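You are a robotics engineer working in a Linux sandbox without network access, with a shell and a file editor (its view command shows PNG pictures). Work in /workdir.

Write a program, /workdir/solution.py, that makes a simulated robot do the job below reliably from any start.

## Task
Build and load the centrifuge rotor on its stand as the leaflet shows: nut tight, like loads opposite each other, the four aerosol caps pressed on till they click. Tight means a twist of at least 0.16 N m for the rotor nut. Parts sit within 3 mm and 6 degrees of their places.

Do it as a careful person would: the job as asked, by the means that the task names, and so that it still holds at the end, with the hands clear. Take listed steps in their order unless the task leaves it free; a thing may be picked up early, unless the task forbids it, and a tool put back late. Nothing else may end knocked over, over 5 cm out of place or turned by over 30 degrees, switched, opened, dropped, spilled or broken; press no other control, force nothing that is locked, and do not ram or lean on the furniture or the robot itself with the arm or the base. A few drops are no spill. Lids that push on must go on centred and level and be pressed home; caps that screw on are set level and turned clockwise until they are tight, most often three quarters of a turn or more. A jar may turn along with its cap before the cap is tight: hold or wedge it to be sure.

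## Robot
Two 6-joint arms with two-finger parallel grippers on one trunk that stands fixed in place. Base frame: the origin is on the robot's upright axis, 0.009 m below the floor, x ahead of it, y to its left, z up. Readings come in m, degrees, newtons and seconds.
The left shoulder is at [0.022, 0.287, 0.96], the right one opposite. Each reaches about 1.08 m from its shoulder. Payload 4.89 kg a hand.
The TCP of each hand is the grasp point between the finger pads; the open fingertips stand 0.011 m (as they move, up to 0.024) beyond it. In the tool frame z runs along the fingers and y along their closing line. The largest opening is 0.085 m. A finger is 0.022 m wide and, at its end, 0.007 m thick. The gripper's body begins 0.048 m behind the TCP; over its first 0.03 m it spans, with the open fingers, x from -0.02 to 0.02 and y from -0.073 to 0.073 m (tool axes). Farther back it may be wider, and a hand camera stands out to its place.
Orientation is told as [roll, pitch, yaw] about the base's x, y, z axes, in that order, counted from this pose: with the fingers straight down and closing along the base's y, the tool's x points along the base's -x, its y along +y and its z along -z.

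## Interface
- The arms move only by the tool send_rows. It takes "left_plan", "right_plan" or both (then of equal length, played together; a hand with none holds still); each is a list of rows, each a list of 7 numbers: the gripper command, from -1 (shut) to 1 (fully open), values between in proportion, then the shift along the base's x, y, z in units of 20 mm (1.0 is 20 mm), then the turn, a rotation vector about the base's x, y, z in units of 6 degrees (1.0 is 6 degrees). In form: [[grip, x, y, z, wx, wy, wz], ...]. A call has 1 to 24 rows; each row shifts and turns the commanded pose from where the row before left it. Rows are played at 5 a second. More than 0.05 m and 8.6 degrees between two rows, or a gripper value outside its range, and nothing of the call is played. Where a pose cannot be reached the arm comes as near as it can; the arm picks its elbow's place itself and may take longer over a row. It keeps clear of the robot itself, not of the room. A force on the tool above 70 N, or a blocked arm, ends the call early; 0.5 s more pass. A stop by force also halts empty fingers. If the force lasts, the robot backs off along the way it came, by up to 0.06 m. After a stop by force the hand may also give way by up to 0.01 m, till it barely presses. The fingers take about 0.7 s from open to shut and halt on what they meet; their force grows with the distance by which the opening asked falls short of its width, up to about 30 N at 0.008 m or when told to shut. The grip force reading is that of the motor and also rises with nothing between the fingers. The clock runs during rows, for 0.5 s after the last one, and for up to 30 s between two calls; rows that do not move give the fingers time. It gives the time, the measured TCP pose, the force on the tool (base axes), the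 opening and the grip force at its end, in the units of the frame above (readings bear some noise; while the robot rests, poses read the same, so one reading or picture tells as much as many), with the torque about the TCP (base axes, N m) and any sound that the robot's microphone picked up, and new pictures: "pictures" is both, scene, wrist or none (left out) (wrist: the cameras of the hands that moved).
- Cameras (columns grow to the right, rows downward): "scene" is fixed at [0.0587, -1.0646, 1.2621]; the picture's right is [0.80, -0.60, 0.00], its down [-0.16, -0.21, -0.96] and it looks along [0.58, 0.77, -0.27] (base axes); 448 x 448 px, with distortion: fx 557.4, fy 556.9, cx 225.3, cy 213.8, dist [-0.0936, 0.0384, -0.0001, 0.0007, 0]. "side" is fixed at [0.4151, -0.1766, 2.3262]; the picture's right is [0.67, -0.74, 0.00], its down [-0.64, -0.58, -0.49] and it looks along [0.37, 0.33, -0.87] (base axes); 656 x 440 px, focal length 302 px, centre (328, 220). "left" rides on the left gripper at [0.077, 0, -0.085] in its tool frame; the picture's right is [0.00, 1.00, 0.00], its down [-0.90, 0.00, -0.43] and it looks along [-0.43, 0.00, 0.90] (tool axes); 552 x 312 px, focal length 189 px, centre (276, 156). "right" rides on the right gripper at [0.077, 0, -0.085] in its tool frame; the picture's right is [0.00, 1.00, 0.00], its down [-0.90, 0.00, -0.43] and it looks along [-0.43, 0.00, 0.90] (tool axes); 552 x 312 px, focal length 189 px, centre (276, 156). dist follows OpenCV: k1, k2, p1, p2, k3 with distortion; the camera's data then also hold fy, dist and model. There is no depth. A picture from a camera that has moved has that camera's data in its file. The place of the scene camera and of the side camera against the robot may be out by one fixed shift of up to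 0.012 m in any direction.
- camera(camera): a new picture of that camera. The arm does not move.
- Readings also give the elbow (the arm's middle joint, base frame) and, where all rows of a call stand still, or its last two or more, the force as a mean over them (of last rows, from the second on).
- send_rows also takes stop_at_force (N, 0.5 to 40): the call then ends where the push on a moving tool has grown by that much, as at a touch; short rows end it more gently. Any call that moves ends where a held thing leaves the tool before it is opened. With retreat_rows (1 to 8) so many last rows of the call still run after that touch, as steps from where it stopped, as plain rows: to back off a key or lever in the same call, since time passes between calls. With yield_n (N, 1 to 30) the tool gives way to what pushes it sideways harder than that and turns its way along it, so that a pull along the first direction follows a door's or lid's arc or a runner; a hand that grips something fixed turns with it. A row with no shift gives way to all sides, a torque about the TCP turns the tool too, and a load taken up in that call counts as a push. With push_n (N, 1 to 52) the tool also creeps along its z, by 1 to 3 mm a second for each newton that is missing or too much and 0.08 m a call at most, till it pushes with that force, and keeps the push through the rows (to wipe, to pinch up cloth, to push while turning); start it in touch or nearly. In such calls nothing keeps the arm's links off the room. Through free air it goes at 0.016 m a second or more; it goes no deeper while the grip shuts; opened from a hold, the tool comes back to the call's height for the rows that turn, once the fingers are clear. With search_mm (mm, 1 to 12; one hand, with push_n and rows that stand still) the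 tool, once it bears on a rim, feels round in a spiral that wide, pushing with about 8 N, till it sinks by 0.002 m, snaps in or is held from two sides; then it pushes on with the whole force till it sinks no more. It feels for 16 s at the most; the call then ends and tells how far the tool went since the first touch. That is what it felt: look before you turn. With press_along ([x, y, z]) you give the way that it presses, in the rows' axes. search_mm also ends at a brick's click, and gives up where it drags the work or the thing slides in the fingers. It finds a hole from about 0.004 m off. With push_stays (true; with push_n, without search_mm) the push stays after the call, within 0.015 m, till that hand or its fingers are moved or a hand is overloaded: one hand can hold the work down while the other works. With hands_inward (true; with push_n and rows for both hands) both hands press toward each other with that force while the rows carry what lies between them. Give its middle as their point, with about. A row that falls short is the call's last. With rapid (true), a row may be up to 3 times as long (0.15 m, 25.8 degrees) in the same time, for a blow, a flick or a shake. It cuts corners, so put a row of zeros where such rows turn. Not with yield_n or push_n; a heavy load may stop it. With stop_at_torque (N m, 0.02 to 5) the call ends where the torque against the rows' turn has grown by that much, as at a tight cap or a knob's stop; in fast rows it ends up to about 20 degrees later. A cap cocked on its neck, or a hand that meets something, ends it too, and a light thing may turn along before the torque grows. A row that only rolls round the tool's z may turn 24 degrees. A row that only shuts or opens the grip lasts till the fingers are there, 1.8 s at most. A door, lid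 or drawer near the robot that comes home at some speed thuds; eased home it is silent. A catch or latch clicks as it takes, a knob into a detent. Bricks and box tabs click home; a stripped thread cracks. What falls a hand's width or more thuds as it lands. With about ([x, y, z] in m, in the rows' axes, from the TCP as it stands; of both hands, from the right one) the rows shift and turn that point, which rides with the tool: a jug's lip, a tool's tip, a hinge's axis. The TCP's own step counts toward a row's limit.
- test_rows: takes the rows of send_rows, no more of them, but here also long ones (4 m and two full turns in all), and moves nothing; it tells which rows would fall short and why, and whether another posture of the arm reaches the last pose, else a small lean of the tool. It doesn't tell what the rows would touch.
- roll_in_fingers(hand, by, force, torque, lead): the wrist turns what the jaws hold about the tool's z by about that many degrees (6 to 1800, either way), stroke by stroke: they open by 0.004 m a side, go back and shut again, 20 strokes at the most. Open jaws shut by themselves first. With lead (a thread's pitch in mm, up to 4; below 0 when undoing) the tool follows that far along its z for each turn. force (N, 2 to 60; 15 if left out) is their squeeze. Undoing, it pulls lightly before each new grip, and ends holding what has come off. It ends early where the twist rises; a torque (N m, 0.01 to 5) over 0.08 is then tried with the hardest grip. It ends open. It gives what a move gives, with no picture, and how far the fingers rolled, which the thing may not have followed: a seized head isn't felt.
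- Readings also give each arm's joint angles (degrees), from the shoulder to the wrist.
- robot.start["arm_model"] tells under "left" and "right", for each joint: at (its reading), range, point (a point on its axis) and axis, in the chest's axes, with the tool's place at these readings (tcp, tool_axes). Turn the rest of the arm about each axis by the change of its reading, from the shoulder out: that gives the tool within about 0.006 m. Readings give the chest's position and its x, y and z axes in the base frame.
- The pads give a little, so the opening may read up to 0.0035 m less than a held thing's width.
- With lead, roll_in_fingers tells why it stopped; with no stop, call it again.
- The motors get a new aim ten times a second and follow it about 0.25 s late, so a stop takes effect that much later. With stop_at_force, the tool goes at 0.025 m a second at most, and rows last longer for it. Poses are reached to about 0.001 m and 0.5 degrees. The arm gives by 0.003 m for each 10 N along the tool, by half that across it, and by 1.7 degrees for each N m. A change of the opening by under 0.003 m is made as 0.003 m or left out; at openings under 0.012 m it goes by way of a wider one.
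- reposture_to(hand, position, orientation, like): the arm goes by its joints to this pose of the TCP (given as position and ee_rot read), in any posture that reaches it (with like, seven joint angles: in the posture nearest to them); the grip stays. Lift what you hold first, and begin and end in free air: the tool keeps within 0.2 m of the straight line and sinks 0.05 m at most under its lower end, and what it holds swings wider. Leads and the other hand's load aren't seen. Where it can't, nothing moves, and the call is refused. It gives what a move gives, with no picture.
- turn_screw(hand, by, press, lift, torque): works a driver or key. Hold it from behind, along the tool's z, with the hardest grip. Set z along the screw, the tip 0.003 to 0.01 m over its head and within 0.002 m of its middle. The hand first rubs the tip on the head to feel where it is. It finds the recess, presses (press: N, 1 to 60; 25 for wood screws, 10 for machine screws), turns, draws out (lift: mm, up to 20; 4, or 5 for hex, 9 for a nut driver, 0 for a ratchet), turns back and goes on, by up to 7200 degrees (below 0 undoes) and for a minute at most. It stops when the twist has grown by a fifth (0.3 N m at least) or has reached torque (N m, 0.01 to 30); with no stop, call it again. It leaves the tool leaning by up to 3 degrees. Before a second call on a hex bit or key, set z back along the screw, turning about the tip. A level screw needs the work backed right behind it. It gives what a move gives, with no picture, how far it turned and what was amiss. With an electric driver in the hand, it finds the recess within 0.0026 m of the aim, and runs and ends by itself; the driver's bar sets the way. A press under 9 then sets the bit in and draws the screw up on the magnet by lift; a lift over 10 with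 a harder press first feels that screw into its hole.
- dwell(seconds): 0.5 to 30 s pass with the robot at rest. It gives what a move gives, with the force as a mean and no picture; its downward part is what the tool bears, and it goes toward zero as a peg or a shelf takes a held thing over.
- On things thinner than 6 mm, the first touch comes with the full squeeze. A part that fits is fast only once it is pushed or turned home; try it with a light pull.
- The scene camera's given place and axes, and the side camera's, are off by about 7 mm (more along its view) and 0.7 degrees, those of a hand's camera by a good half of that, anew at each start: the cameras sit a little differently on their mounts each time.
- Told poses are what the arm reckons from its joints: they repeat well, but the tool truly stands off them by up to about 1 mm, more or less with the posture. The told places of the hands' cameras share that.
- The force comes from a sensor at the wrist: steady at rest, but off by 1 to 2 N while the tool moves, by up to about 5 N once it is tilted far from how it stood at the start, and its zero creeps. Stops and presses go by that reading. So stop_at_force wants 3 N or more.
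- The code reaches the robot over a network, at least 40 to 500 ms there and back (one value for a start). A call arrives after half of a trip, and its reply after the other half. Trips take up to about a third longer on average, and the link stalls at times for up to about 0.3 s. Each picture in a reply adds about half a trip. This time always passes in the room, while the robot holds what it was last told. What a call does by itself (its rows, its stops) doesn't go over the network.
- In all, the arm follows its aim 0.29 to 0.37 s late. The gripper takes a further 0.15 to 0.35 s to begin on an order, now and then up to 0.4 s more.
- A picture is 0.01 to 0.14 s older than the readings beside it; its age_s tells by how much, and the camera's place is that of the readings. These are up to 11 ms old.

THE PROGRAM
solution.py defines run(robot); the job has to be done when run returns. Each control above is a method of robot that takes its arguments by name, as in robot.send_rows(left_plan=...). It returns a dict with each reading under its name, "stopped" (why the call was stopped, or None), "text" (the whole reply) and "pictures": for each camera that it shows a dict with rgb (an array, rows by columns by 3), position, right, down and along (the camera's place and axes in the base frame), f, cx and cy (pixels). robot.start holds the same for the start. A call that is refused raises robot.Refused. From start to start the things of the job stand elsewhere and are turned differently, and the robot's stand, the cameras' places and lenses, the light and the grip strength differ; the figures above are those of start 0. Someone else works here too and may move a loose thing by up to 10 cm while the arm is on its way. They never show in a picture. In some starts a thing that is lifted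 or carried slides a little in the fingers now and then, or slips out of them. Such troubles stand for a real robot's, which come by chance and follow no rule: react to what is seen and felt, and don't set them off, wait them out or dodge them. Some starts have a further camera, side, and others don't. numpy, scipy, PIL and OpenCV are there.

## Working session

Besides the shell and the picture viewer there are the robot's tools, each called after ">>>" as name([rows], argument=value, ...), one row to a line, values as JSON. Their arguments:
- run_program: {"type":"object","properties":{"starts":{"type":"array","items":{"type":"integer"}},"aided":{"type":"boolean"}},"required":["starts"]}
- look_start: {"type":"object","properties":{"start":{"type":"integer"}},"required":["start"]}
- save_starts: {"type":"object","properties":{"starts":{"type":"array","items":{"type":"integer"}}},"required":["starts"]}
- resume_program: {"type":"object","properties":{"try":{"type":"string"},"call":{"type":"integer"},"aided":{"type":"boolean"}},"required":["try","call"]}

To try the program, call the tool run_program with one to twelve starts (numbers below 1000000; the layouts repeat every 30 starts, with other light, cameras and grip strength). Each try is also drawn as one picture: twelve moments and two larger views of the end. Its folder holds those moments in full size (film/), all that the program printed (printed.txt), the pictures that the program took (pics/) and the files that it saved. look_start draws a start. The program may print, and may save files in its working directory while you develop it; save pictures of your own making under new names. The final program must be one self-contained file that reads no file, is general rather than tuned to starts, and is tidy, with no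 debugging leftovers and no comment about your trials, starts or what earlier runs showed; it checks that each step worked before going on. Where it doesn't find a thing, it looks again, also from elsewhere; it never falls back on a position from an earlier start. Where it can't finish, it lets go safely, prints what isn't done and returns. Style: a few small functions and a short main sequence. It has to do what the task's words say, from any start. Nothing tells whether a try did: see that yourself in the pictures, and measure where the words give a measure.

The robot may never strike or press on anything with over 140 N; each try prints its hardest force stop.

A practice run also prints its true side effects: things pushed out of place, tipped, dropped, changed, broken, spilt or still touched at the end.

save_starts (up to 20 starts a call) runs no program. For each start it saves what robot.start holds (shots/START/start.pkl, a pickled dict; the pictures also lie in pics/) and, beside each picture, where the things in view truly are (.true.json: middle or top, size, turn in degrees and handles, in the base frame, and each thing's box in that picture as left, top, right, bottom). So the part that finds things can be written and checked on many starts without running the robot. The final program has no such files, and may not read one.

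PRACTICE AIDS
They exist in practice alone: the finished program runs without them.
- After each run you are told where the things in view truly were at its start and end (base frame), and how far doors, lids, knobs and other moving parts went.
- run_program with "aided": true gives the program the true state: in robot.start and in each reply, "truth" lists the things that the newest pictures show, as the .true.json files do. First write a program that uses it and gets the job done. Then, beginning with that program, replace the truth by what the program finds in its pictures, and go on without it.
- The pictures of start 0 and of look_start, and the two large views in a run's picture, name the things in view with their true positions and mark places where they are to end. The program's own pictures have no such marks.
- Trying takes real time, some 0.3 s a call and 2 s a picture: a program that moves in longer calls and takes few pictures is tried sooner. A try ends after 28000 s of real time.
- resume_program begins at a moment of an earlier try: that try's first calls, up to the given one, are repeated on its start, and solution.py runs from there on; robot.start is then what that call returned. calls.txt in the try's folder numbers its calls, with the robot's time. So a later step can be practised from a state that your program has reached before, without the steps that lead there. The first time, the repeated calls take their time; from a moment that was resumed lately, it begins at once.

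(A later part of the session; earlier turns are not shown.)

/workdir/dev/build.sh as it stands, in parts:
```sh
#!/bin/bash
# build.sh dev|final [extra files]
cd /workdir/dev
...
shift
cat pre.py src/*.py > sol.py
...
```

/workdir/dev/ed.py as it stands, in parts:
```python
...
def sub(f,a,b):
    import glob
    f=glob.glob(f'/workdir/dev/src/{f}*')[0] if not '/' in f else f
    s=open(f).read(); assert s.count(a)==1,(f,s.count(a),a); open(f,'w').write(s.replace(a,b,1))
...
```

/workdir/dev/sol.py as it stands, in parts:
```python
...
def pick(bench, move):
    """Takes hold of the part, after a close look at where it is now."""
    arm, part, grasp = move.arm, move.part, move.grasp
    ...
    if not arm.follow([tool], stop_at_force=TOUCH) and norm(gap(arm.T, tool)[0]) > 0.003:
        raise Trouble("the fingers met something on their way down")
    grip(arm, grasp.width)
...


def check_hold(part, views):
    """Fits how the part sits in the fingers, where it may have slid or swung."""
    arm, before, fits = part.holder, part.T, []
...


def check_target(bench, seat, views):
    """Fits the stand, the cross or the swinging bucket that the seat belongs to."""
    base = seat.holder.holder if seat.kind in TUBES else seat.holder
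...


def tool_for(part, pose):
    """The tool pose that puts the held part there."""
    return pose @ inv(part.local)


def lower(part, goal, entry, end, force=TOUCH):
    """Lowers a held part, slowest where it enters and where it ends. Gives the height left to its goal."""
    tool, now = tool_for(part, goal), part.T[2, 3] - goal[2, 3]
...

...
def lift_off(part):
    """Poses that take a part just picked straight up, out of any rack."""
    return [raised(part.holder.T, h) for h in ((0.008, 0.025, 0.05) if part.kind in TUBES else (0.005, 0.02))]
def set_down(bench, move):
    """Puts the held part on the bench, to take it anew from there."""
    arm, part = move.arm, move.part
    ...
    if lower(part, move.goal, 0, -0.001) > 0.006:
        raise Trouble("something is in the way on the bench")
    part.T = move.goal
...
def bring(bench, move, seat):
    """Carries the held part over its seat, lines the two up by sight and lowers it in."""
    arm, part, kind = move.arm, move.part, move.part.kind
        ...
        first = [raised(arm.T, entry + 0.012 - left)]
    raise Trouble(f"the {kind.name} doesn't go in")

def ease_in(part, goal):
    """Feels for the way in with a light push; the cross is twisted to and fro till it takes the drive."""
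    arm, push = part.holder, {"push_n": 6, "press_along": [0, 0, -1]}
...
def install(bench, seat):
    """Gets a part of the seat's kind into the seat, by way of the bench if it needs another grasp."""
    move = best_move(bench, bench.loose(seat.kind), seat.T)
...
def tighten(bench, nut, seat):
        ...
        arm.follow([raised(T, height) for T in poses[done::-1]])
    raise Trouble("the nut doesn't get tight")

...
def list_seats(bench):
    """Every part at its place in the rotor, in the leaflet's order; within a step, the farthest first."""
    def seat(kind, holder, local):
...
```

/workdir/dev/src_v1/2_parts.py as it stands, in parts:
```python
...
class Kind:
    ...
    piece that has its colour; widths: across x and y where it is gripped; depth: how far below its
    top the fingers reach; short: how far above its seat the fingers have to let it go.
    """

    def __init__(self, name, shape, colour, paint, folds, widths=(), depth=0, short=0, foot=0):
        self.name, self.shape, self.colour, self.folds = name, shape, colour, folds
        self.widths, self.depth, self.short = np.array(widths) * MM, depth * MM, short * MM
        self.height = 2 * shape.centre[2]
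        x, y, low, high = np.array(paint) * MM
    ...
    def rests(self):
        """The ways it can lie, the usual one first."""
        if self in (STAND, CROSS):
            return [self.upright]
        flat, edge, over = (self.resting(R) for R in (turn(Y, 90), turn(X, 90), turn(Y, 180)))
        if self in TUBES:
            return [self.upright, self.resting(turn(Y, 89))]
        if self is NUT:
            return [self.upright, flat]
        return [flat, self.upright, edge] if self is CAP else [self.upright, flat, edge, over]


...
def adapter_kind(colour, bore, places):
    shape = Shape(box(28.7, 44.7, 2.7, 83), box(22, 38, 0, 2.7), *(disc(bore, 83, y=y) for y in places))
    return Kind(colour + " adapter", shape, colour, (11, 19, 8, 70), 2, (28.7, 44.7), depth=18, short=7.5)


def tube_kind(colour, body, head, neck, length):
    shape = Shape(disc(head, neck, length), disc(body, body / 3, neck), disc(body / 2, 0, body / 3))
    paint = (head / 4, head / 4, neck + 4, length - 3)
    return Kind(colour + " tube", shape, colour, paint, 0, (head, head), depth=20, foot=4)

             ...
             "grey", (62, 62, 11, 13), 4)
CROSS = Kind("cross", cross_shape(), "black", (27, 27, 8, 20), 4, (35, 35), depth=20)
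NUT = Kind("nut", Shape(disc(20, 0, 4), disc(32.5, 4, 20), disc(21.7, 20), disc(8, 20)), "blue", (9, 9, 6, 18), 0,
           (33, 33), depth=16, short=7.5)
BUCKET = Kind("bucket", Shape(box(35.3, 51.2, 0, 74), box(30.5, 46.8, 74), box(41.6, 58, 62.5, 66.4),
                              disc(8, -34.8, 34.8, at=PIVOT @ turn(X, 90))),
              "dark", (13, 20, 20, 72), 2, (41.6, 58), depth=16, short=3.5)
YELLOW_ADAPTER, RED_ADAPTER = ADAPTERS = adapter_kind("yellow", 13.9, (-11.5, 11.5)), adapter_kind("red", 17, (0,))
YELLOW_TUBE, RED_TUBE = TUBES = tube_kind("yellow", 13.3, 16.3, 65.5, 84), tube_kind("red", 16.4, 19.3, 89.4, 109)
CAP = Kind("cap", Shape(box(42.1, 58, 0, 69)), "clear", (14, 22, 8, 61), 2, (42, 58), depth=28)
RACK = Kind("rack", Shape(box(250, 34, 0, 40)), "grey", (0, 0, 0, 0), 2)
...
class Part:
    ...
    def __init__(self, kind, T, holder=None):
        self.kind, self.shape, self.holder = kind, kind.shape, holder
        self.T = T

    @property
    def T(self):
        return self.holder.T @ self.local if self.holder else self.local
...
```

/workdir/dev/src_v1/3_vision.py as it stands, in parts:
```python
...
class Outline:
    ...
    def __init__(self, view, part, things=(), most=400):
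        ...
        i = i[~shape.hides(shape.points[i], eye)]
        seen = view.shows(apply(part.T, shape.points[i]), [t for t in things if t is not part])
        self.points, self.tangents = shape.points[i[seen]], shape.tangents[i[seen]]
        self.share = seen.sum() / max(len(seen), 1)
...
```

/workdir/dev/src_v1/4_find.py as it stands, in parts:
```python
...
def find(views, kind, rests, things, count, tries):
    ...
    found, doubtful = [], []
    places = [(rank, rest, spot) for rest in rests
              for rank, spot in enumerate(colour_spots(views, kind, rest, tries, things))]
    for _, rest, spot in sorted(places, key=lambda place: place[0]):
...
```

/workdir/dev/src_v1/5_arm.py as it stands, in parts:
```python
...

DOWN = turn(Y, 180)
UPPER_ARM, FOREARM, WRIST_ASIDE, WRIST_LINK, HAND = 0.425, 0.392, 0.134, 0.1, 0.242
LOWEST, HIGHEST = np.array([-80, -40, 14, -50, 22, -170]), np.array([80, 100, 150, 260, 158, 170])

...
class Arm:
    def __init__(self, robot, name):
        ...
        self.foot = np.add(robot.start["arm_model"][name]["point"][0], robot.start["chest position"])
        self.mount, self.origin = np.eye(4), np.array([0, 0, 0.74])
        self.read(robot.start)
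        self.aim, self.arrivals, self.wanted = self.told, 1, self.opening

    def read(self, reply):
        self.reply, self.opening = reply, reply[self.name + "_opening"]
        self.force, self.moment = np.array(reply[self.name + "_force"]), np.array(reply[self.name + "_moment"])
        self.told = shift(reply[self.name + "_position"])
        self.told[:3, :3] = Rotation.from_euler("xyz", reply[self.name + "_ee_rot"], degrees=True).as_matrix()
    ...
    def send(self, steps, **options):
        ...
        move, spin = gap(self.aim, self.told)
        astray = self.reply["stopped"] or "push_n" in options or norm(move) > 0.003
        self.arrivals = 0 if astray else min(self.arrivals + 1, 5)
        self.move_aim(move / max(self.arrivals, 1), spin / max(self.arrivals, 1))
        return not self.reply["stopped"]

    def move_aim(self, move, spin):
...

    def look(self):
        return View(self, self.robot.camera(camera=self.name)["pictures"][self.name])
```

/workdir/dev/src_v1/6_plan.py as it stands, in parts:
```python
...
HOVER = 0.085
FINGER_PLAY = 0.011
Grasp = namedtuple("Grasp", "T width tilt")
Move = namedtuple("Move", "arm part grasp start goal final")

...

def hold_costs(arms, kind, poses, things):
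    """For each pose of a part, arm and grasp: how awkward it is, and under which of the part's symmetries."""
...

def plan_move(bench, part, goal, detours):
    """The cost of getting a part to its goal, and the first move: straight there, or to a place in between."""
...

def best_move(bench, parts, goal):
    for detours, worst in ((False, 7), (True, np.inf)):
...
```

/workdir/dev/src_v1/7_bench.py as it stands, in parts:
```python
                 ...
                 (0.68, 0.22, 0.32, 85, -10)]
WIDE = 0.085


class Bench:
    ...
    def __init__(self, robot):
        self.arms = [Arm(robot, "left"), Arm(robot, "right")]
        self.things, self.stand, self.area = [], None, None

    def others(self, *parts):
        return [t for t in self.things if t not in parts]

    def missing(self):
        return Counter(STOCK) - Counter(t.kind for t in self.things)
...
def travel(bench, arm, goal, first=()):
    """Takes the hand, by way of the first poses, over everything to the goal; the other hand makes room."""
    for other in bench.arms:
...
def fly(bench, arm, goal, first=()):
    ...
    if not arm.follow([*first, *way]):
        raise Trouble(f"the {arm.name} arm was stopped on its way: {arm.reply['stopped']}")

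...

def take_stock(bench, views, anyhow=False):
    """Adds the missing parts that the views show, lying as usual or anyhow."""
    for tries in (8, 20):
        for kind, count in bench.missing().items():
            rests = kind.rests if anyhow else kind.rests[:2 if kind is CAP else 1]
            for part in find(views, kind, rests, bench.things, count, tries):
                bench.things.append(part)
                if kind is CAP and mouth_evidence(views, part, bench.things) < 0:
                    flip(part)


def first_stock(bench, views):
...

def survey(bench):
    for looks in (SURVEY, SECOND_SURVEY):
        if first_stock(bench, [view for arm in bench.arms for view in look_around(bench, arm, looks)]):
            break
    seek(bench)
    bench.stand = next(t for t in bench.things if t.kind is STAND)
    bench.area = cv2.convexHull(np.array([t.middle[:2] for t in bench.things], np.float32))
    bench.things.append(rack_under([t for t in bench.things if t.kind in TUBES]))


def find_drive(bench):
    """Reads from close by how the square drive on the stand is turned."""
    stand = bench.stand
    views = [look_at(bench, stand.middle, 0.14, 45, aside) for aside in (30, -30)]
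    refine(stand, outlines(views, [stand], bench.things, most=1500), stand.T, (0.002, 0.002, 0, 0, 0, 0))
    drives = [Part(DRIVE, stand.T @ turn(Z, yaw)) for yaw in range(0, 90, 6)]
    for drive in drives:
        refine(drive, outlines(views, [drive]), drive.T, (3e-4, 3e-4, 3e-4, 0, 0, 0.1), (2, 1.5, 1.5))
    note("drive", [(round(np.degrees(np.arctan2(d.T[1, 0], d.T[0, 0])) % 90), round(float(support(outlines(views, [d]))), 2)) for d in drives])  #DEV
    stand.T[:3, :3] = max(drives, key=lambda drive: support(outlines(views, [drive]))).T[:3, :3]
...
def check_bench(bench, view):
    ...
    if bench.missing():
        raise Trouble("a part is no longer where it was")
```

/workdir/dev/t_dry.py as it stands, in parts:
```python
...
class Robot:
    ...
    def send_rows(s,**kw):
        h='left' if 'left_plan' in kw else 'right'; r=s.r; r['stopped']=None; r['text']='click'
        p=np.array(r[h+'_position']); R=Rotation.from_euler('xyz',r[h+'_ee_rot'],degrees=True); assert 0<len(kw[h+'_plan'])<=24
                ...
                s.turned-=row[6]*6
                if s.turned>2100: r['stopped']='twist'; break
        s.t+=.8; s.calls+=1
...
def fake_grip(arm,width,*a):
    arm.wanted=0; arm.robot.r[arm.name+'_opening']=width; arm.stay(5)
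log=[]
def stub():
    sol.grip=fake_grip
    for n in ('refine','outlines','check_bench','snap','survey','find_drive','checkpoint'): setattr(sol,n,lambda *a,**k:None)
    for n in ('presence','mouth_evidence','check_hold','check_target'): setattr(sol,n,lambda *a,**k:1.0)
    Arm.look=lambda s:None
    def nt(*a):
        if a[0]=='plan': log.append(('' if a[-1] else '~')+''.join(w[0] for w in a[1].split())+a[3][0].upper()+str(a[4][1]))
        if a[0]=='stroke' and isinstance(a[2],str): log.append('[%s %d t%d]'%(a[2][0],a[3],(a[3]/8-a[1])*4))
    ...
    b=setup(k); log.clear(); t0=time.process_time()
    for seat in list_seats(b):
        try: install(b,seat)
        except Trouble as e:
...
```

```bash
cd /workdir/dev && python - <<'E'
from ed import *
# ---- parts
sub('2_','''top the fingers reach; short: how far above its seat the fingers have to let it go.
    """

    def __init__(self, name, shape, colour, paint, folds, widths=(), depth=0, short=0, foot=0):
        self.name, self.shape, self.colour, self.folds = name, shape, colour, folds
        self.widths, self.depth, self.short = np.array(widths) * MM, depth * MM, short * MM
''','''top the fingers reach; entry: how far above its seat it first meets the rotor; short: how far
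    above its seat the fingers have to let it go.
    """

    def __init__(self, name, shape, colour, paint, folds, widths=(), depth=0, entry=0, short=0, foot=0):
        self.name, self.shape, self.colour, self.folds = name, shape, colour, folds
        self.widths, self.depth, self.entry, self.short = np.array(widths) * MM, depth * MM, entry * MM, short * MM
''')
sub('2_','''        if self in (STAND, CROSS):
            return [self.upright]
        flat, edge, over = (self.resting(R) for R in (turn(Y, 90), turn(X, 90), turn(Y, 180)))
        if self in TUBES:
            return [self.upright, self.resting(turn(Y, 89))]
        if self is NUT:
            return [self.upright, flat]
        return [flat, self.upright, edge] if self is CAP else [self.upright, flat, edge, over]
''','''        if self in (STAND, CROSS):
            return [self.upright]
        if self in TUBES:
            return [self.upright, self.resting(turn(Y, 89))]
        a, b = (87, 79) if self is BUCKET else (90, 90)
        flat, edge, over = (self.resting(R) for R in (turn(Y, a), turn(X, b), turn(Y, 180)))
        return [self.upright, flat, over] if self is NUT else [self.upright, flat, edge, over]
''')
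sub('2_','depth=18, short=7.5)','depth=18, entry=69, short=7.5)')
sub('2_','(11, 19, 8, 70)','(11, 19, 8, 80)')
sub('2_','def tube_kind(colour, body, head, neck, length):','def tube_kind(colour, body, head, neck, length, entry):')
sub('2_','depth=20, foot=4)','depth=20, entry=entry, foot=4)')
sub('2_','(35, 35), depth=20)','(35, 35), depth=20, entry=60)')
sub('2_','depth=16, short=7.5)\nBUCKET','depth=16, entry=13.5, short=7.5)\nBUCKET')
sub('2_','depth=16, short=3.5)','depth=16, entry=58, short=2.5)')
sub('2_','tube_kind("yellow", 13.3, 16.3, 65.5, 84), tube_kind("red", 16.4, 19.3, 89.4, 109)','(tube_kind("yellow", 13.3, 15.9, 65.5, 84, 52),\n                                 tube_kind("red", 16.4, 19.3, 89.4, 109, 70))')
sub('2_','(42, 58), depth=28)','(42, 58), depth=28, entry=60)')
sub('2_','''        self.T = T

    @property
    def T(self):''','''        self.T = self.picked_at = T
        self.fast = self.mouth_checked = False

    @property
    def T(self):''')
# ---- vision
sub('3_','[t for t in things if t is not part])\n        self.points','[t for t in things if t is not part and t.kind is not CAP])\n        self.points')
sub('3_','''        seen = view.shows(apply(part.T, shape.points[i]), [t for t in things if t is not part and t.kind is not CAP])
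''','''        opaque = [t for t in things if t is not part and t.kind is not CAP]
        seen = view.shows(apply(part.T, shape.points[i]), opaque)
''')
sub('4_','''    places = [(rank, rest, spot) for rest in rests
''','''    places = [(rank, rest, spot) for rest in (rests[::-1] if kind is CAP else rests)
''') if 0 else None
# ---- arm
sub('5_','''        self.mount, self.origin = np.eye(4), np.array([0, 0, 0.74])
''','''        self.mount, self.origin = np.eye(4), np.array([0, 0, 0.74])
        self.heard, self.gripped = "", 0
''')
sub('5_','''        self.reply, self.opening = reply, reply[self.name + "_opening"]
        self.force, self.moment = np.array(reply[self.name + "_force"]), np.array(reply[self.name + "_moment"])
''','''        self.stopped, self.heard = reply["stopped"], self.heard + reply.get("heard", "")
        self.opening, self.squeeze = reply[self.name + "_opening"], reply[self.name + "_grasp_force"]
        self.force, self.moment = np.array(reply[self.name + "_force"]), np.array(reply[self.name + "_moment"])
''')
sub('5_','astray = self.reply["stopped"] or','astray = self.stopped or')
sub('5_','''        return not self.reply["stopped"]
''','''        if self.opening < 0.7 * self.gripped:
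            self.gripped = 0
            raise Trouble("the part slipped out of the fingers")
        return not self.stopped
''')
sub('5_','''    def look(self):
        return View(self, self.robot.camera(camera=self.name)["pictures"][self.name])
''','''    def push(self, force, rows=3, **options):
        """Bears straight down with this force."""
        self.stay(rows, push_n=float(np.clip(force, 1, 52)), press_along=[0, 0, -1], **options)

    def grip(self, width):
        self.wanted = 0
        self.stay()
        if abs(self.opening - width) > 0.0045:
            raise Trouble("the fingers didn't close on the part")
        self.gripped = self.opening

    def let_go(self):
        self.gripped, self.wanted = 0, max(self.opening, 0.005) + FINGER_PLAY
        self.stay()

    def look(self):
        reply = self.robot.camera(camera=self.name)
        self.heard += reply.get("heard", "")
        return View(self, reply["pictures"][self.name])
''')
sub('5_','''DOWN = turn(Y, 180)
''','''DOWN = turn(Y, 180)
FINGER_PLAY, WIDE = 0.011, 0.085
''')
sub('6_','FINGER_PLAY = 0.011\n','')
sub('7_','WIDE = 0.085\n','')
sub('7_',"{arm.reply['stopped']}","{arm.stopped}")
# ---- plan
sub('6_','Move = namedtuple("Move", "arm part grasp start goal final")','Move = namedtuple("Move", "cost arm part grasp start skew goal final")')
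put('hold_costs','''
def hold_costs(arms, kind, every, poses, things, play=FINGER_PLAY):
    """For each pose of a part, arm and grasp: how awkward it is, and under which of the part's symmetries."""
    tools = np.array(poses)[:, None, None] @ symmetries(kind) @ np.array([g.T for g in every])[:, None]
    widths = np.broadcast_to(np.array([g.width for g in every])[:, None], tools.shape[:3])
    lean = np.degrees(np.arccos(np.clip(-tools[..., 2, 2], -1, 1)))
    level = (lean < 62) & (abs(tools[..., 2, 1]) < 0.3)
    costs = np.full((len(arms), *lean.shape), np.inf)
    for (cost, arm), width in product(zip(costs, arms), {g.width for g in every}):
        able = level & (widths == width)
        able[able] = arm.reaches(raised(tools[able], HOVER))
        room, q = clearance(arm, tools[able], min(width + play, WIDE), things), arm.joints(tools[able])
        strain = (lean[able] / 50) ** 2 + (q[:, 5] / 170) ** 6 + (16 / q[:, 2]) ** 2 + abs(q[:, 5]) / 600
        cost[able] = np.where(room > 0, strain + 0.001 / (abs(room) + 0.001), np.inf)
    return costs.min(3).transpose(1, 0, 2), costs.argmin(3).transpose(1, 0, 2)


def spun(part, degrees):
    """The part's pose after a turn on the spot."""
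    return shift(part.middle) @ turn(Z, degrees) @ shift(-part.middle) @ part.T


def skew_play(skew):
    return FINGER_PLAY + 0.0008 * abs(skew)


def pick_costs(arms, part, things):
    """As hold_costs for a part where it is, with the skew by which the closing fingers have to turn it."""
    skews = np.array([0, 12, -12, 24, -24] if part.kind.folds == 2 else [0])
    costs, turns = zip(*(hold_costs(arms, part.kind, grasps(part.kind), [spun(part, skew)], things, skew_play(skew))
                         for skew in skews))
    costs = np.concatenate(costs) + np.sqrt(abs(skews))[:, None, None]
    return costs.min(0), np.choose(costs.argmin(0), np.concatenate(turns)), skews[costs.argmin(0)]


def can_pick(bench, part, things):
    return np.isfinite(pick_costs(bench.arms, part, [t for t in things if t is not part])[0]).any()
''')
put('plan_move','''
def resting_places(bench, kind, things):
    """Poses in which a part can be set down for a while."""
    return [shift(spot) @ turn(Z, yaw) @ rest for spot in free_spots(bench, kind, things)
            for rest in kind.rests[int(kind in TUBES):]
            for yaw in range(0, 360 if abs(rest[2, 2]) < 0.5 else 360 // (kind.folds or 360), 30)]


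def plan_move(bench, part, goals, stops=()):
    """The first move that gets a part to one of the goals: straight there, or to one of the stops."""
    kind, things, poses = part.kind, bench.others(part), [*goals, *stops]
    if part.holder:
        arms, every = [part.holder], [Grasp(inv(part.local), part.holder.opening, 0)]
        first = first_turns = skews = np.zeros((1, 1), int)
    else:
        arms, every = bench.arms, grasps(kind)
        first, first_turns, skews = pick_costs(arms, part, things)
    costs, turns = hold_costs(arms, kind, every, poses, things)
    flat = costs.reshape(len(poses), -1)
    legs = np.array([(row + flat).min(1) for row in flat]) + 3
    onward = np.r_[[1 - goal[2, 2] for goal in goals], np.full(len(stops), np.inf)]
    for _ in range(3):
        onward = np.minimum(onward, (legs + onward).min(1))
    total = 3 + first + costs + onward[:, None, None]
    stop, a, g = np.unravel_index(total.argmin(), total.shape)
    start, end = part.T @ symmetries(kind)[first_turns[a, g]], poses[stop] @ symmetries(kind)[turns[stop, a, g]]
    return Move(total.min(), arms[a], part, every[g], start, skews[a, g], end, stop < len(goals))
''')
put('best_move','''
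def best_move(bench, parts, seat):
    """The first move that gets one of the parts into the seat, without a stop unless that is awkward."""
    goals = [raised(seat.T, seat.kind.short)]
    moves = [plan_move(bench, part, goals) for part in parts]
    if min(move.cost for move in moves) > 7:
        moves = [plan_move(bench, part, goals, resting_places(bench, part.kind, bench.others(part))) for part in parts]
    move = min(moves, key=lambda move: move.cost)
    if np.isinf(move.cost):
        raise Trouble(f"no grasp gets a {seat.kind.name} to its place")
    note("plan", move.part.kind.name, move.cost, move.arm.name, (round(move.grasp[1] * 1000), move.grasp[2], int(move.skew)), move.start[:3, 3], move.goal[:3, 3], move.final)  #DEV
    return move
''')
# ---- bench
sub('7_','''        self.things, self.stand, self.area = [], None, None
''','''        self.things, self.stand, self.area = [], None, None
        self.upset = []
''')
sub('7_','''    def missing(self):''','''    def forget(self, part):
        self.things = self.others(part)
        self.upset.append(part.middle)

    def missing(self):''')
put('take_stock','''
def take_stock(bench, views, anyhow=False):
    """Adds the missing parts that the views show, lying as they are laid out or anyhow."""
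    for tries in (8, 20):
        for kind, count in bench.missing().items():
            rests = [kind.rests[i] for i in (1, 0, 2)[:2 + anyhow]] if kind is CAP else kind.rests[:1 + 3 * anyhow]
            for part in find(views, kind, rests, bench.things, count, tries):
                bench.things.append(part)
                if kind is CAP and mouth_evidence(views, part, bench.things) < 0:
                    flip(part)
''')
put('seek','''
def seek(bench):
    """Looks all over the bench for the missing parts."""
    for looks, arm in product((SECOND_SURVEY, SURVEY), bench.arms):
        if bench.missing():
            take_stock(bench, look_around(bench, arm, looks), anyhow=True)
''')
put('survey','''
def survey(bench):
    """Finds the stand and the parts."""
    for looks in (SURVEY, SECOND_SURVEY):
        if first_stock(bench, [view for arm in bench.arms for view in look_around(bench, arm, looks)]):
            break
    seek(bench)
    if STAND in bench.missing() or sum(bench.missing().values()) > 2:
        raise Trouble("not found: " + ", ".join(kind.name for kind in bench.missing()))
    bench.stand = next(t for t in bench.things if t.kind is STAND)
    bench.area = cv2.convexHull(np.array([t.middle[:2] for t in bench.things], np.float32))
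    bench.things.append(rack_under([t for t in bench.things if t.kind in TUBES and t.T[2, 2] > 0.9]))
    find_drive(bench)
''')
sub('7_','range(0, 90, 6)]','range(0, 90, 3)]')
sub('7_','for d in drives])  #DEV','for d in drives if support(outlines(views, [d])) > 0.55])  #DEV')
put('check_bench','''
def check_bench(bench, views):
    """Forgets the loose parts that the views should show well but don't. True if all are there."""
    count = len(bench.things)
    for part in bench.loose():
        plain = [o.view for o in outlines(views, [part], bench.things) if o.share > 0.7 and o.weight > 9]
        if plain and presence(plain, part, bench.things) < 0.25:
            score, seen = match_at(plain, part.kind, part.T, apply(part.T, part.kind.paint).mean(0), bench.others(part))
            snap("doubt", plain[:1], [part, seen], part.kind.name, score, part.middle, seen.middle)  #DEV
            if score < 0.3 or norm(seen.middle - part.middle) > 0.005:
                bench.forget(part)
    return len(bench.things) == count
''')
E
cat > src/8_handle.py <<'E'
# ---------------------------------------------------------------- handling the parts

TOUCH, SEATED = 4, 0.0025


def reach_down(bench, arm, tool):
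    """Brings the open fingers down to the tool pose, feeling for anything in their way."""
    travel(bench, arm, raised(tool, 0.035))
    if not arm.follow([tool], stop_at_force=TOUCH) and norm(gap(arm.T, tool)[0]) > 0.003:
        raise Trouble("the fingers met something on their way down")


def pick(bench, move):
    """Takes hold of the part, after a close look at where it is now."""
    arm, part, grasp = move.arm, move.part, move.grasp
    part.T, arm.wanted = move.start, min(grasp.width + skew_play(move.skew), WIDE)
    view = peek(bench, arm, [raised(spun(part, move.skew) @ grasp.T, 0.05) @ shift(-0.02 * X)])
    seen = check_place(bench, part, view)
    snap("pick", [view], [part], part.kind.name, *gap(move.start, part.T), seen)  #DEV
    if not check_bench(bench, [view]):
        raise Trouble("a part is no longer where it was")
    if part.kind is CAP and not part.mouth_checked and mouth_evidence([view], part, bench.things) < -0.04:
        flip(part)
        part.mouth_checked = True
        raise Trouble("the cap lies the other way round")
    reach_down(bench, arm, spun(part, move.skew) @ grasp.T)
    view = arm.look()
    still = check_place(bench, part, view)
    snap("close", [view], [part], *gap(move.start, part.T), still)  #DEV
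    if still < min(0.4 * seen, 0.2):
        bench.forget(part)
        raise Trouble("the part is no longer between the fingers")
    arm.grip(grasp.width)
    part.T = part.picked_at = spun(part, move.skew)
    part.pass_to(arm)
    part.local[1, 3] = inv(grasp.T)[1, 3]


def check_place(bench, part, view):
    """Fits where a part stands on the bench, and tells how surely it is there."""
    spread = (0.002, 0.002, 0, 0, 0, 0.05 if part.kind.folds or part.T[2, 2] < 0.9 else 0)
    refine(part, outlines([view], [part], bench.things), shift(part.middle), spread)
    return presence([view], part, bench.things)


def check_hold(part, views):
    """Fits how the part sits in the fingers, where it may have slid or swung."""
    arm, before, fits = part.holder, part.T, []
    views = [view.carried_along() for view in views]
    pads = arm.T @ shift((fingertip(arm.opening) - 0.011) * Z)
    slides = grid(np.arange(-0.012, 0.0121, 0.001), [0], np.arange(-0.008, 0.02, 0.001)) @ pads[:3, :3].T
    guesses = []
    for swing in range(-24, 25, 3):
        part.T = pads @ turn(Y, swing) @ inv(pads) @ before
        scores = sum(o.likeness(slides) for o in outlines(views, [part], most=120)) + np.zeros(len(slides))
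        guesses.append((scores.max(), shift(slides[scores.argmax()]) @ part.T))
    for T, slack in ((before, 0.0004), (max(guesses, key=lambda guess: guess[0])[1], 0.003)):
        part.T = T
        refine(part, outlines(views, [part]), pads, (slack + 0.0005, 0.002, slack, 0.01, 0.03, 0.01), (4, 2, 1.5))
        fits.append((support(outlines(views, [part])), part.T))
    note("hold", *[x for s, T in fits for x in (s, inv(pads)[:3, :3] @ (apply(T @ inv(before), pads[:3, 3]) - pads[:3, 3]), (inv(pads)[:3, :3] @ gap(before, T)[1]).round(1).tolist())], "SLID" * int(fits[1][0] > max(fits[0][0] + 0.12, FOUND)))  #DEV
    part.T = fits[int(fits[1][0] > max(fits[0][0] + 0.12, FOUND))][1]


def check_swing(bench, bucket, views):
    """Fits how far a bucket with its load has swung on its pins."""
    def lines():
        return [o for view in views for o in outlines([view], group, view.as_then(bench.things), most=800)]

    def likeness(swing):
        bucket.T = before @ PIVOT @ turn(Y, swing) @ inv(PIVOT)
        return sum(o.share * o.likeness(np.zeros((1, 2)))[0] for o in seen) * (1 - abs(swing) / 100)

    group, before = [bucket, *bench.carried_by(bucket)], bucket.T
    seen = lines()
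    likeness(max(range(-15, 16), key=likeness) if seen else 0)
    refine(bucket, lines(), bucket.T @ PIVOT, (0.001, 0.0015, 0.0003, 0.003, 0.03, 0.015))
    snap("swing", views, group, gap(before @ PIVOT, bucket.T @ PIVOT)[0], (bucket.T[:3, :3].T @ gap(before, bucket.T)[1]).round(1).tolist(), "now", swing_of(bucket), support(lines()))  #DEV


def swing_of(bucket):
    return -np.degrees(np.arcsin(bucket.T[2, 0]))


def check_target(bench, seat, views):
    """Fits the stand, the cross or the swinging bucket that the seat belongs to."""
    base = seat.holder.holder if seat.kind in TUBES else seat.holder
    if base.kind is BUCKET:
        return check_swing(bench, base, views)
    group = [base, *bench.carried_by(base)]
    before = base.T  #DEV
    lines = [o for view in views for o in outlines([view], group, view.as_then(bench.things), most=800)]
    refine(bench.stand, lines, bench.stand.T, (0.002, 0.002, 0, 0, 0, 0.05 * (base.kind is CROSS)))
    snap("target", views, group, base.kind.name, gap(before, base.T)[0], (base.T[:3, :3].T @ gap(before, base.T)[1]).round(1).tolist(), support(lines))  #DEV


def tool_for(part, pose):
    """The tool pose that puts the held part there."""
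    return pose @ inv(part.local)


def lower(part, goal, entry, end):
    """Lowers a held part, slowest where it enters and where it ends. Gives the height left to its goal."""
    tool, now = tool_for(part, goal), part.T[2, 3] - goal[2, 3]
    heights = np.r_[now, np.arange(entry + 0.004, max(entry - 0.007, end + 0.012), -0.002),
                    np.linspace(end + 0.012, end, 8)]
    part.holder.follow([raised(tool, h) for h in heights if h <= now], stop_at_force=TOUCH)
    note("lowered", gap(goal, part.T)[0], gap(goal, part.T)[1].round(1).tolist())  #DEV
    return part.T[2, 3] - goal[2, 3]


def back_off(bench, arm):
    """Opens the fingers, goes up and gives a picture of what they held."""
    arm.let_go()
    return peek(bench, arm, [raised(arm.T, 0.045) @ shift(-0.01 * X)], [raised(arm.T, 0.015), raised(arm.T, 0.04)])


def lift_off(part):
    """Poses that take a part just picked straight up, out of any rack."""
    return [raised(part.holder.T, h) for h in ((0.008, 0.025, 0.05) if part.kind in TUBES else (0.005, 0.02))]


def set_down(bench, move):
    """Puts the held part on the bench, to take it anew from there."""
    arm, part = move.arm, move.part
    view = peek(bench, arm, [raised(tool_for(part, move.goal), 0.03)], lift_off(part))
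    check_hold(part, [view])
    snap("down", [view], [part])  #DEV
    if lower(part, move.goal, 0, -0.001) > 0.006:
        raise Trouble("something is in the way on the bench")
    part.holder, part.local = None, move.goal
    check_place(bench, part, back_off(bench, arm))


def put_aside(bench, part, planned=()):
    """Puts a loose or held part on a free spot of the bench, away from the planned things too."""
    places = resting_places(bench, part.kind, [*bench.things, *planned]) + [part.picked_at] * bool(part.holder)
    move = places and plan_move(bench, part, places)
    if not move or np.isinf(move.cost):
        raise Trouble(f"there is no place to put the {part.kind.name} aside")
    note("plan", "aside " + move.part.kind.name, move.cost, move.arm.name, (round(move.grasp[1] * 1000), move.grasp[2], int(move.skew)), move.start[:3, 3], move.goal[:3, 3], False)  #DEV
    if not part.holder:
        pick(bench, move)
    set_down(bench, move)


def make_room(bench, parts):
    """Puts loose neighbours aside till the hand can get at one of the parts."""
    if any(can_pick(bench, part, bench.things) for part in parts):
        return
    for part in parts:
        blockers = sorted((t for t in bench.loose() if t is not part), key=lambda t: -norm(t.middle - part.middle))[-6:]
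        if can_pick(bench, part, bench.others(*blockers)):
            for thing in list(blockers):
                if can_pick(bench, part, [thing, *bench.others(*blockers)]):
                    blockers.remove(thing)
            for thing in sorted(blockers, key=lambda t: t.middle[0]):
                put_aside(bench, thing)
            return


def ease_in(part, goal, zero):
    """Feels for the way in with a light push; the cross is twisted to and fro till it takes the drive."""
    arm = part.holder
    for twist in (0,) if part.kind is not CROSS or part.T[2, 3] > goal[2, 3] + 0.02 else (5, -10, 17, -24):
        if part.T[2, 3] - goal[2, 3] > part.kind.short + SEATED:
            if twist:
                arm.follow([tool_for(part, part.T @ turn(Z, twist * t)) for t in np.linspace(0.1, 1, 10)],
                           push_n=float(max(zero + 6, 1)), press_along=[0, 0, -1])
            else:
                arm.push(zero + 6, search_mm=4)
    note("eased", gap(goal, part.T)[0], gap(goal, part.T)[1].round(1).tolist())  #DEV
    return part.T[2, 3] - goal[2, 3]


def bring(bench, move, seat):
    """Carries the held part over its seat, lines the two up by sight and lowers it in."""
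    arm, part, kind = move.arm, move.part, seat.kind
    offset, first = inv(raised(seat.T, kind.short)) @ move.goal, lift_off(part)
    for miss in np.array([0 * X, 0 * X, X + Y, -X - Y]) * 0.0015:
        over = raised(tool_for(part, seat.T @ offset), kind.entry + 0.02)
        views = [peek(bench, arm, [over @ shift(side * Y) for side in (0.055, -0.055)], first), peek(bench, arm, [over])]
        check_hold(part, views)
        snap("held", views[-1:], [part])  #DEV
        check_target(bench, seat, views)
        goal, zero, arm.heard = shift(miss) @ seat.T @ offset, arm.force[2], ""
        left = lower(part, goal, kind.entry, kind.short - 0.001)
        if kind is CAP and left > 0.045:
            flip(part)
            part.mouth_checked = True
            raise Trouble("the cap's closed end is down")
        if kind.short + SEATED < left < kind.entry + 0.003:
            left = ease_in(part, goal, zero)
        if left < kind.short + SEATED:
            seat.fast = kind is CAP and press(arm, zero, arm.squeeze)
            return
        first = [raised(arm.T, kind.entry + 0.015 - left)]
    raise Trouble(f"the {kind.name} doesn't go in")


def place(bench, seat):
    """Gets a part of the seat's kind into the seat, by way of the bench if it needs another grasp."""
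    parts = bench.loose(seat.kind)
    if not parts:
        raise Trouble(f"no {seat.kind.name} is to be seen")
    for _ in range(5):
        make_room(bench, parts)
        move = best_move(bench, parts, seat)
        pick(bench, move)
        if move.final:
            break
        set_down(bench, move)
        parts = [move.part]
    else:
        raise Trouble(f"the {seat.kind.name} can't be turned the right way")
    bring(bench, move, seat)
    bench.things = [*bench.others(move.part), seat]
    view = back_off(bench, move.arm)
    check_target(bench, seat, [view])
    snap("seated", [view], [seat], seat.kind.name, presence([view], seat, bench.things))  #DEV


# ---------------------------------------------------------------- the caps

def press(arm, zero, most):
    """Presses harder and harder, up to a force, and eases off again. True if there was a click."""
    for force in np.linspace(12, most, int(most / 5)):
        if "snap" not in arm.heard:
            arm.push(zero + force, rows=4)
    arm.push(zero + 2, rows=4)
    return "snap" in arm.heard


def hold_on(bench, cap):
    """The hand, tool pose and width of the best grasp on a cap in the rotor."""
    costs, turns = hold_costs(bench.arms, CAP, grasps(CAP), [cap.T], bench.others(cap))
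    _, a, g = best = np.unravel_index(costs.argmin(), costs.shape)
    if np.isinf(costs[best]):
        raise Trouble("no hand can get at a cap")
    return bench.arms[a], cap.T @ symmetries(CAP)[turns[best]] @ grasps(CAP)[g].T, grasps(CAP)[g].width


def press_on_top(bench, cap):
    """Presses a cap home with the fingertips, which can push harder than the grip holds."""
    arm, tool, _ = hold_on(bench, cap)
    arm.wanted, arm.heard = 0.016, ""
    tips = apply(tool, np.array([0.011 * np.clip(-10 * tool[2, 0], -1, 1), 0, fingertip(arm.wanted)]))
    tool = shift(apply(cap.T, CAP.height * Z) - tips) @ tool
    travel(bench, arm, raised(tool, 0.02))
    zero = arm.force[2]
    if arm.follow([raised(tool, -0.006)], pace=0.002, stop_at_force=TOUCH):
        raise Trouble("the fingers don't feel the cap")
    cap.fast = press(arm, zero, 52)
    arm.follow([raised(tool, 0.025)])
    if not cap.fast:
        raise Trouble("the cap doesn't click")


def level_buckets(bench):
    """Looks over the finished rotor and sets any bucket straight that hangs askew."""
    caps = [t for t in bench.carried_by(bench.stand) if t.kind is CAP]
    for _ in range(4):
        views = [look_at(bench, bench.stand.middle + 0.05 * Z, 0.22, 60, aside) for aside in (35, -35)]
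        for cap in caps:
            check_swing(bench, cap.holder, views)
        askew = [cap for cap in caps if abs(swing_of(cap.holder)) > 2]
        if not askew:
            return
        for cap in askew:
            (arm, tool, width), pivot = hold_on(bench, cap), cap.holder.T @ PIVOT
            straighten = pivot @ turn(Y, -swing_of(cap.holder)) @ inv(pivot)
            arm.wanted = width + FINGER_PLAY
            reach_down(bench, arm, tool)
            arm.grip(width)
            arm.follow([straighten @ tool], pace=0.002)
            cap.holder.T = straighten @ cap.holder.T
            back_off(bench, arm)
    raise Trouble("a bucket doesn't stay level")


# ---------------------------------------------------------------- the nut

PITCH, SNUG, TIGHT, STEP = 0.00125, 0.12, 0.25, 8


def nut_stroke(bench, nut):
    """The hand and its poses about the nut, clockwise, that make the longest clear stroke."""
    strokes, lowest = [], bench.stand.T @ shift((NUT_SEAT + 0.002) * Z)
    for arm, grasp in product(bench.arms, [g for g in grasps(NUT) if abs(g.tilt) <= 50]):
        poses = np.array([lowest @ turn(Z, -angle) @ grasp.T for angle in range(0, 720, STEP)])
        clear = clearance(arm, poses, grasp.width + FINGER_PLAY, bench.others(nut)) > 0.002
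        clear &= arm.reaches(raised(poses, 0.05))
        clear[1:] &= abs(np.diff(arm.joints(poses), axis=0)).max(1) < 2 * STEP
        run = max(np.split(poses, np.flatnonzero(~clear)), key=len)[1:]
        strokes.append((len(run) - abs(grasp.tilt) / 4, arm, run))
    note("stroke", *[x for s, a, r in [max(strokes, key=lambda stroke: stroke[0])] for x in (s, a.name, len(r) * STEP)])  #DEV
    return max(strokes, key=lambda stroke: stroke[0])[1:]


def twist(arm, nut, start, angles, torque):
    """Grips the nut, turns it through the angles or up to the torque, lets go and turns back. True if it resisted."""
    height, axis = nut.local[2, 3] - NUT_SEAT, nut.T
    heights = np.maximum(height - PITCH * angles / 360, 0)
    poses = [axis @ turn(Z, -angle) @ inv(axis) @ start for angle in angles]
    arm.grip(NUT.widths[0])
    before = arm.moment[2]  #DEV
    arm.follow([raised(T, h) for T, h in zip(poses[1:], heights[1:])], stop_at_torque=torque)
    resisted = "torque" in (arm.stopped or "")
    done = np.argmin([norm(gap(T, arm.T)[1]) for T in poses])
    note("twist", resisted, angles[done], heights[done], before - arm.moment[2], arm.force)  #DEV
    nut.local[2, 3] = NUT_SEAT + heights[done]
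    arm.let_go()
    arm.follow([raised(T, heights[done]) for T in poses[done::-1]])
    return resisted


def tighten(bench, nut):
    """Runs the nut down its stud stroke by stroke, till it is snug and then stands a slow, firm twist."""
    arm, poses = nut_stroke(bench, nut)
    arm.wanted = NUT.widths[0] + FINGER_PLAY
    reach_down(bench, arm, raised(poses[0], nut.local[2, 3] - NUT_SEAT))
    stroke, slow = STEP * np.arange(len(poses)), np.arange(0, min(STEP * len(poses), 72), 1.5)
    for _ in range(3600 // stroke[-1] + 1):
        if twist(arm, nut, poses[0], stroke, SNUG) and twist(arm, nut, poses[0], slow, TIGHT):
            nut.fast = True
            nut.local[2, 3] = NUT_SEAT
            view = back_off(bench, arm)
            snap("tight", [view], [nut], presence([view], nut, bench.things))  #DEV
            return
    raise Trouble("the nut doesn't get tight")


E
cat > src/9_job.py <<'E'
# ---------------------------------------------------------------- the job

NUT_SEAT, TRIES = 0.096, 6


def list_seats(bench):
    """Every part at its place in the rotor, in the leaflet's order; within a step, the farthest first."""
    def seat(kind, holder, local):
        return Part(kind, holder.T @ local, holder)

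    stand = bench.stand
    shoulder = min((arm.shoulder for arm in bench.arms), key=lambda s: norm(s - stand.middle))
    cross = seat(CROSS, stand, shift(0.05 * Z))
    buckets = [seat(BUCKET, cross, turn(Z, a) @ shift([0.072, 0, 0.0159]) @ inv(PIVOT)) for a in (0, 180, 90, 270)]
    pairs = sorted((buckets[:2], buckets[2:]), key=lambda pair: abs(pair[0].T[:3, 0] @ (stand.middle - shoulder)))
    yellow, red = ([seat(kind, bucket, shift(0.0046 * Z)) for bucket in pair] for kind, pair in zip(ADAPTERS, pairs))
    steps = ([cross], [seat(NUT, stand, shift((NUT_SEAT + 0.0075) * Z))], buckets, yellow, red,
             [seat(YELLOW_TUBE, adapter, shift([0, y, 0.0313])) for adapter in yellow for y in (-0.0115, 0.0115)]
             + [seat(RED_TUBE, adapter, shift(0.0134 * Z)) for adapter in red],
             [seat(CAP, bucket, shift(0.0674 * Z)) for bucket in buckets])
    return [s for step in steps for s in sorted(step, key=lambda s: -norm(s.middle - shoulder))]


def fetch_early(bench, seats):
    """Brings those parts forward that the growing rotor would hide from the hands."""
    for part in bench.loose():
        last = max(i for i, seat in enumerate(seats) if seat.kind is part.kind)
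        if not can_pick(bench, part, [bench.stand, *seats[:last]]) and can_pick(bench, part, [bench.stand]):
            make_room(bench, [part])
            put_aside(bench, part, seats)


def install(bench, seat):
    if seat not in bench.things:
        place(bench, seat)
    if seat.kind is NUT:
        tighten(bench, seat)
    if seat.kind is CAP and not seat.fast:
        press_on_top(bench, seat)


def free_hands(bench):
    """Takes the hands up out of the work and puts down what they still hold."""
    for arm in bench.arms:
        held = bench.load_of(arm)[2]
        if held and not arm.gripped:
            bench.forget(held)
        if arm.wanted == 0 and held not in bench.things:
            arm.let_go()
        if arm.T[2, 3] < 0.22:
            bench.upset.append(arm.T[:3, 3])
            arm.follow([lifted(arm, arm.T, min(arm.T[2, 3] + rise, 0.23)) for rise in (0.01, 0.04, HOVER)])
        if held in bench.things:
            check_hold(held, [arm.look()])
            put_aside(bench, held)


def recover(bench):
    """Frees the hands, looks again where things went wrong and finds what is missing."""
    free_hands(bench)
    while bench.stand and bench.upset:
        spot = bench.upset[0] * [1, 1, 0]
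        views = [look_at(bench, spot + 0.03 * Z, 0.28, *way) for way in ((85, 0), (65, 50), (65, -50))]
        check_bench(bench, views)
        take_stock(bench, views, anyhow=True)
        snap("again", views, bench.things, [k.name for k in bench.missing()])  #DEV
        bench.upset = [p for p in bench.upset if bench.missing() and norm(p[:2] - spot[:2]) > 0.1]
    if bench.stand:
        seek(bench)


def persist(step, bench, *details):
    """Does a step; after a mishap, sorts things out and tries it again."""
    for attempt in range(TRIES):
        try:
            if attempt:
                recover(bench)
            return step(bench, *details)
        except Trouble as trouble:
            note("!! TROUBLE", trouble)  #DEV
            if attempt == TRIES - 1:
                raise


def run(robot):
    bench, seats = Bench(robot), []
    seats = restore(bench) or []  #DEV
    try:
        if not seats:
            persist(survey, bench)
            seats = list_seats(bench)
            checkpoint(bench, seats, "fetch")  #DEV
        if seats[0] not in bench.things:
            persist(fetch_early, bench, seats)
        for seat in seats:
            if seat in bench.things and (seat.fast or seat.kind not in (NUT, CAP)): continue  #DEV
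            checkpoint(bench, seats, seat.kind.name)  #DEV
            persist(install, bench, seat)
        checkpoint(bench, seats, "level")  #DEV
        persist(level_buckets, bench)
        print("Done.")
    except Trouble as trouble:
        left = [s.kind.name for s in seats if s not in bench.things or s.kind in (NUT, CAP) and not s.fast]
        print(f"Gave up: {trouble}. Not done:", ", ".join(left) if seats else "everything")
        free_hands(bench)
    for arm in bench.arms:
        park(bench, arm)
E
python - <<'E'
import sys; sys.path.insert(0,'/workdir/dev')
from ed import *
sub('2_','depth=16, entry=13.5, short=7.5)\nBUCKET','depth=16, entry=6)\nBUCKET')
s=open('/workdir/dev/t_dry.py').read()
s=s.replace("r['text']='click'","r['heard']='snap' if kw.get('push_n',0)>20 else ''").replace("r['stopped']='twist'","r['stopped']='torque'")
s=s.replace("arm.robot.r[arm.name+'_opening']=width; arm.stay(5)","arm.robot.r[arm.name+'_opening']=width; arm.robot.r[arm.name+'_grasp_force']=30; arm.stay(5); arm.gripped=width").replace("sol.grip=fake_grip","Arm.grip=fake_grip")
s=s.replace("'check_bench','snap'","'snap'").replace("'check_hold','check_target')","'check_hold','check_target','check_bench','check_swing')")
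s=s.replace("+str(a[4][1]))","+str(a[4][1])+('s%d'%a[4][2] if a[4][2] else ''))")
s=s.replace("""    for seat in list_seats(b):
        try: install(b,seat)""","""    seats=list_seats(b)
    for seat in [None]+seats:
        try: install(b,seat) if seat else fetch_early(b,seats)""")
open('/workdir/dev/t_dry.py','w').write(s)
E
cd /workdir/dev && ./build.sh dev && (python t_dry.py "range(0,30,2)" > o1 2>&1 & python t_dry.py "range(1,30,2)" > o2 2>&1; wait); cat o1 o2 | cut -c1-330
```

```text
0 cpu8 t675 n258 cR10 nR10 [r 336 t0] bR20 bL10 bR20 bL10 yaL10 yaR30 raR20 raL0 rtR20 ytR10 ytR10 ytR0 ytR0 rtR0 cR20 cL10 cL30 cL0
2 cpu9 t739 n290 cR10 nL10 [l 160 t10] bL20 bR10 bL0 bL0 yaL20 yaL10 raL20 raL0 rtL20 ytR10 ytR10 ytL20 ytR20 rtR10 cL30 cR10 cL10 ~cL120s24 cR50
4 cpu9 t725 n292 cR10 nL30 [r 144 t20] ~bL0 bR30 bL20 bL40 bL50 yaL20 yaR40 raR30 raR10 rtR30 ytR20 ytR20 ytR10 ytR10 rtR0 cR30 cR20 cR10 cL10
6 cpu2 t271 n117 cR30 nL20 [l 104 t30] !!no grasp gets a bucket to its place@
8 cpu8 t727 n283 cR10 nL30 [r 168 t10] bR20 bL20 bR20 bL30 yaL20 yaR20 raR20 raL30 rtR20 ytR20 ytR20 ytR10 ytR10 rtR0 cR20 cL20 cR10 cL10
10 cpu8 t656 n255 cR10 nL10 [l 328 t0] bL10 bR0 bL10 bL40 yaL10 yaL0 raL20 raL30 rtR20 ytR0 ytR0 ytR10 ytR10 rtR0 cL20 cL10 cL10 cL10
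12 cpu8 t692 n263 cR10 nL10 [l 336 t0] bL20 bR10 bL10 bL0 yaR10 yaL20 raL20 raL10 rtL20 ytR10 ytR10 ytL20 ytR20 rtR0 cL20 cL10 cL0 cR50
14 cpu8 t736 n294 cR10 nL20 [r 136 t20] bL40 bL10 bL40 bL10 yaL10 yaL60 raR30 raL10 rtR30 ytL20 ytR20 ytR10 ytR10 rtR10 cR30 cL20 cR10 cR0
16 cpu9 t690 n262 cR10 nL0 [l 328 t0] bL10 bL0 bL10 bL40 yaL0 yaL0 raR10 raL10 ytL10 rtR10 ytL10 ytR0 rtR0 ytR0 cL10 cL10 cL30 cR40s12
18 cpu8 t667 n264 cR20 ~ayaL10 nL-10 [l 328 t0] bL10 bL10 bL0 bL10 yaL10 yaL0 raL10 raL0 ytL10 rtL10 ytL10 ytL0 rtR10 ytL10 cL10 cL10 cL0 cL0
20 cpu8 t686 n266 cR10 nR20 [r 336 t0] bR20 bL20 bR30 bL10 yaL30 ~yaL20 yaR10 raR20 raL10 rtR20 ytR20 ytR10 ytR10 ytR0 rtR0 cR20 cR20 cR10 cR0
22 cpu8 t640 n254 cR20 nL0 [l 328 t0] bL10 bL10 bL10 bL10 yaL10 yaL0 raL10 raL0 rtL10 ytL10 ytL10 ytL10 ytL20 rtR10 cL10 cL10 cL0 cL0
24 cpu7 t680 n263 cR0 nR10 [r 328 t0] bR10 bL30 bL40 bL30 yaR10 yaR10 raR30 raL20 rtR10 ytR10 ytR10 ytR0 ytR0 rtR0 cR10 cL20 cR-50 cL50
26 cpu8 t679 n260 cR10 nL0 [l 328 t0] bL10 bL10 bL0 bL0 yaL10 yaL0 raL10 raL10 rtL10 ytL10 ytR10 ytL10 ytL10 rtR0 cL10 cR10 cL20 cL40
28 cpu8 t674 n259 cR10 nR10 [l 328 t0] bR10 bL0 bL10 bL10 yaL10 yaL30 raL20 raL0 rtR10 ytL10 ytR10 ytR0 ytR0 rtR0 cL20 cL0 cL20 cL50
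1 cpu7 t715 n283 cR10 nR10 [r 152 t20] bL30 bL10 bL30 bL10 yaL10 yaL30 raR30 raL30 rtR30 ytL20 ytR20 ytR10 ytR10 rtR0 cR30 cL10 cR-50 cL60
3 cpu9 t656 n255 cL30 nL10 [l 336 t0] bL10 bL10 bL0 bL-50s24 yaL10 yaL-40s12 raL10 raL0 rtL10 ytL10 ytL10 ytL10 ytL10 rtL20 cL10 cL10 cL10 cL60s-24
5 cpu9 t659 n257 cR10 nL0 [l 328 t0] bL10 bL10 bL10 bL10 yaL10 yaL0 raL10 raL10 rtL10 ytR10 ytR0 ytL10 ytL10 rtR0 cL10 cL10 cL40 cL30s-12
7 cpu8 t665 n258 cR10 nL0 [l 328 t0] bL10 bL10 bL10 bL0 yaL10 yaL0 raL10 raL30 rtL20 ytR10 ytR10 ytL10 ytR20 rtR0 cL10 cL10 cL10 cL40
9 cpu8 t676 n283 cR40 nL10 [l 144 t10] bL20 bL10 ~bL20 bL10 bL30 yaL10 yaL10 raL30 raL0 rtL30 ytL10 ytL10 ytL10 ytL20 rtL20 cL30 cL10 cL10 cL50
11 cpu8 t642 n255 cR20 nL0 [l 328 t0] bL10 bL10 bL10 bL0 yaL10 yaL0 raL10 raL40 rtL20 ytL10 ytL10 ytL10 ytL20 rtR10 cL20 cL10 cL10 cL10
13 cpu8 t685 n262 cR10 nL20 [r 336 t0] bR20 bL10 bL20 bL0 yaL10 yaL20 raL30 raL20 rtR20 ytL10 ytL10 ytR0 ytR0 rtR0 cR20 cL10 cR40 cL10
15 cpu8 t645 n255 cR20 nL10 [l 336 t0] bL10 bL10 bL10 bL10 yaL10 yaL20 raL10 raL0 rtL10 ytL10 ytL10 ytR10 rtR20 ytR-10 cL10 cL10 cL0 cL0
17 cpu8 t671 n258 cR10 nL10 [l 336 t0] bL10 bL10 bL10 bL10 yaL10 yaL-40 raL10 raL0 rtR20 ytR10 ytR0 ytL10 ytR10 rtR0 cL20 cL10 cL-60 cL50
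19 cpu7 t620 n249 cL20 nL10 [l 336 t0] bL20 bL10 bL10 bL10 yaL10 yaL50s24 raL20 raL0 rtL20 ytL10 ytL10 ytL10 ytL10 rtL10 cL20 cL10 cL10 cL50
21 cpu7 t658 n270 cR30 nL10 [l 168 t10] bL20 bL10 bL10 bL10 yaL10 yaL30 raL20 raL0 rtL20 ytL20 ytL10 ytL10 ytL20 rtR10 cL20 cL20 cL10 cL0
23 cpu8 t693 n265 cR0 nR10 [r 328 t0] bR20 bL20 bR20 bL20 yaR10 yaL40 raR10 raL10 rtR10 ytR10 ytR0 ytR0 ytR0 rtR0 cR10 cR10 cR0 cL10
25 cpu8 t678 n260 cR10 nR10 [l 336 t0] bL20 bL10 bL20 bL20 yaL10 yaR-30 raR20 raL0 rtR20 ytL10 ytR10 ytR0 ytR0 rtR0 cL20 cL0 cL10 cL50
27 cpu7 t665 n257 cR10 nL10 [r 336 t0] bL20 bL10 bL20 bL30 yaL0 yaL30 raL20 raL0 rtR20 ytL10 ytR10 ytR10 ytR10 rtR0 cR20 cL0 cL20 cL10
29 cpu8 t708 n270 ~abL40s-12 cR10 nR10 [l 328 t0] bL20 bL20 bL10 bL20 yaR10 yaL10 raL20 raR0 rtL20 ytR10 ytR10 ytR20 ytR20 rtR0 cL20 cR10 cL10 cL0
```

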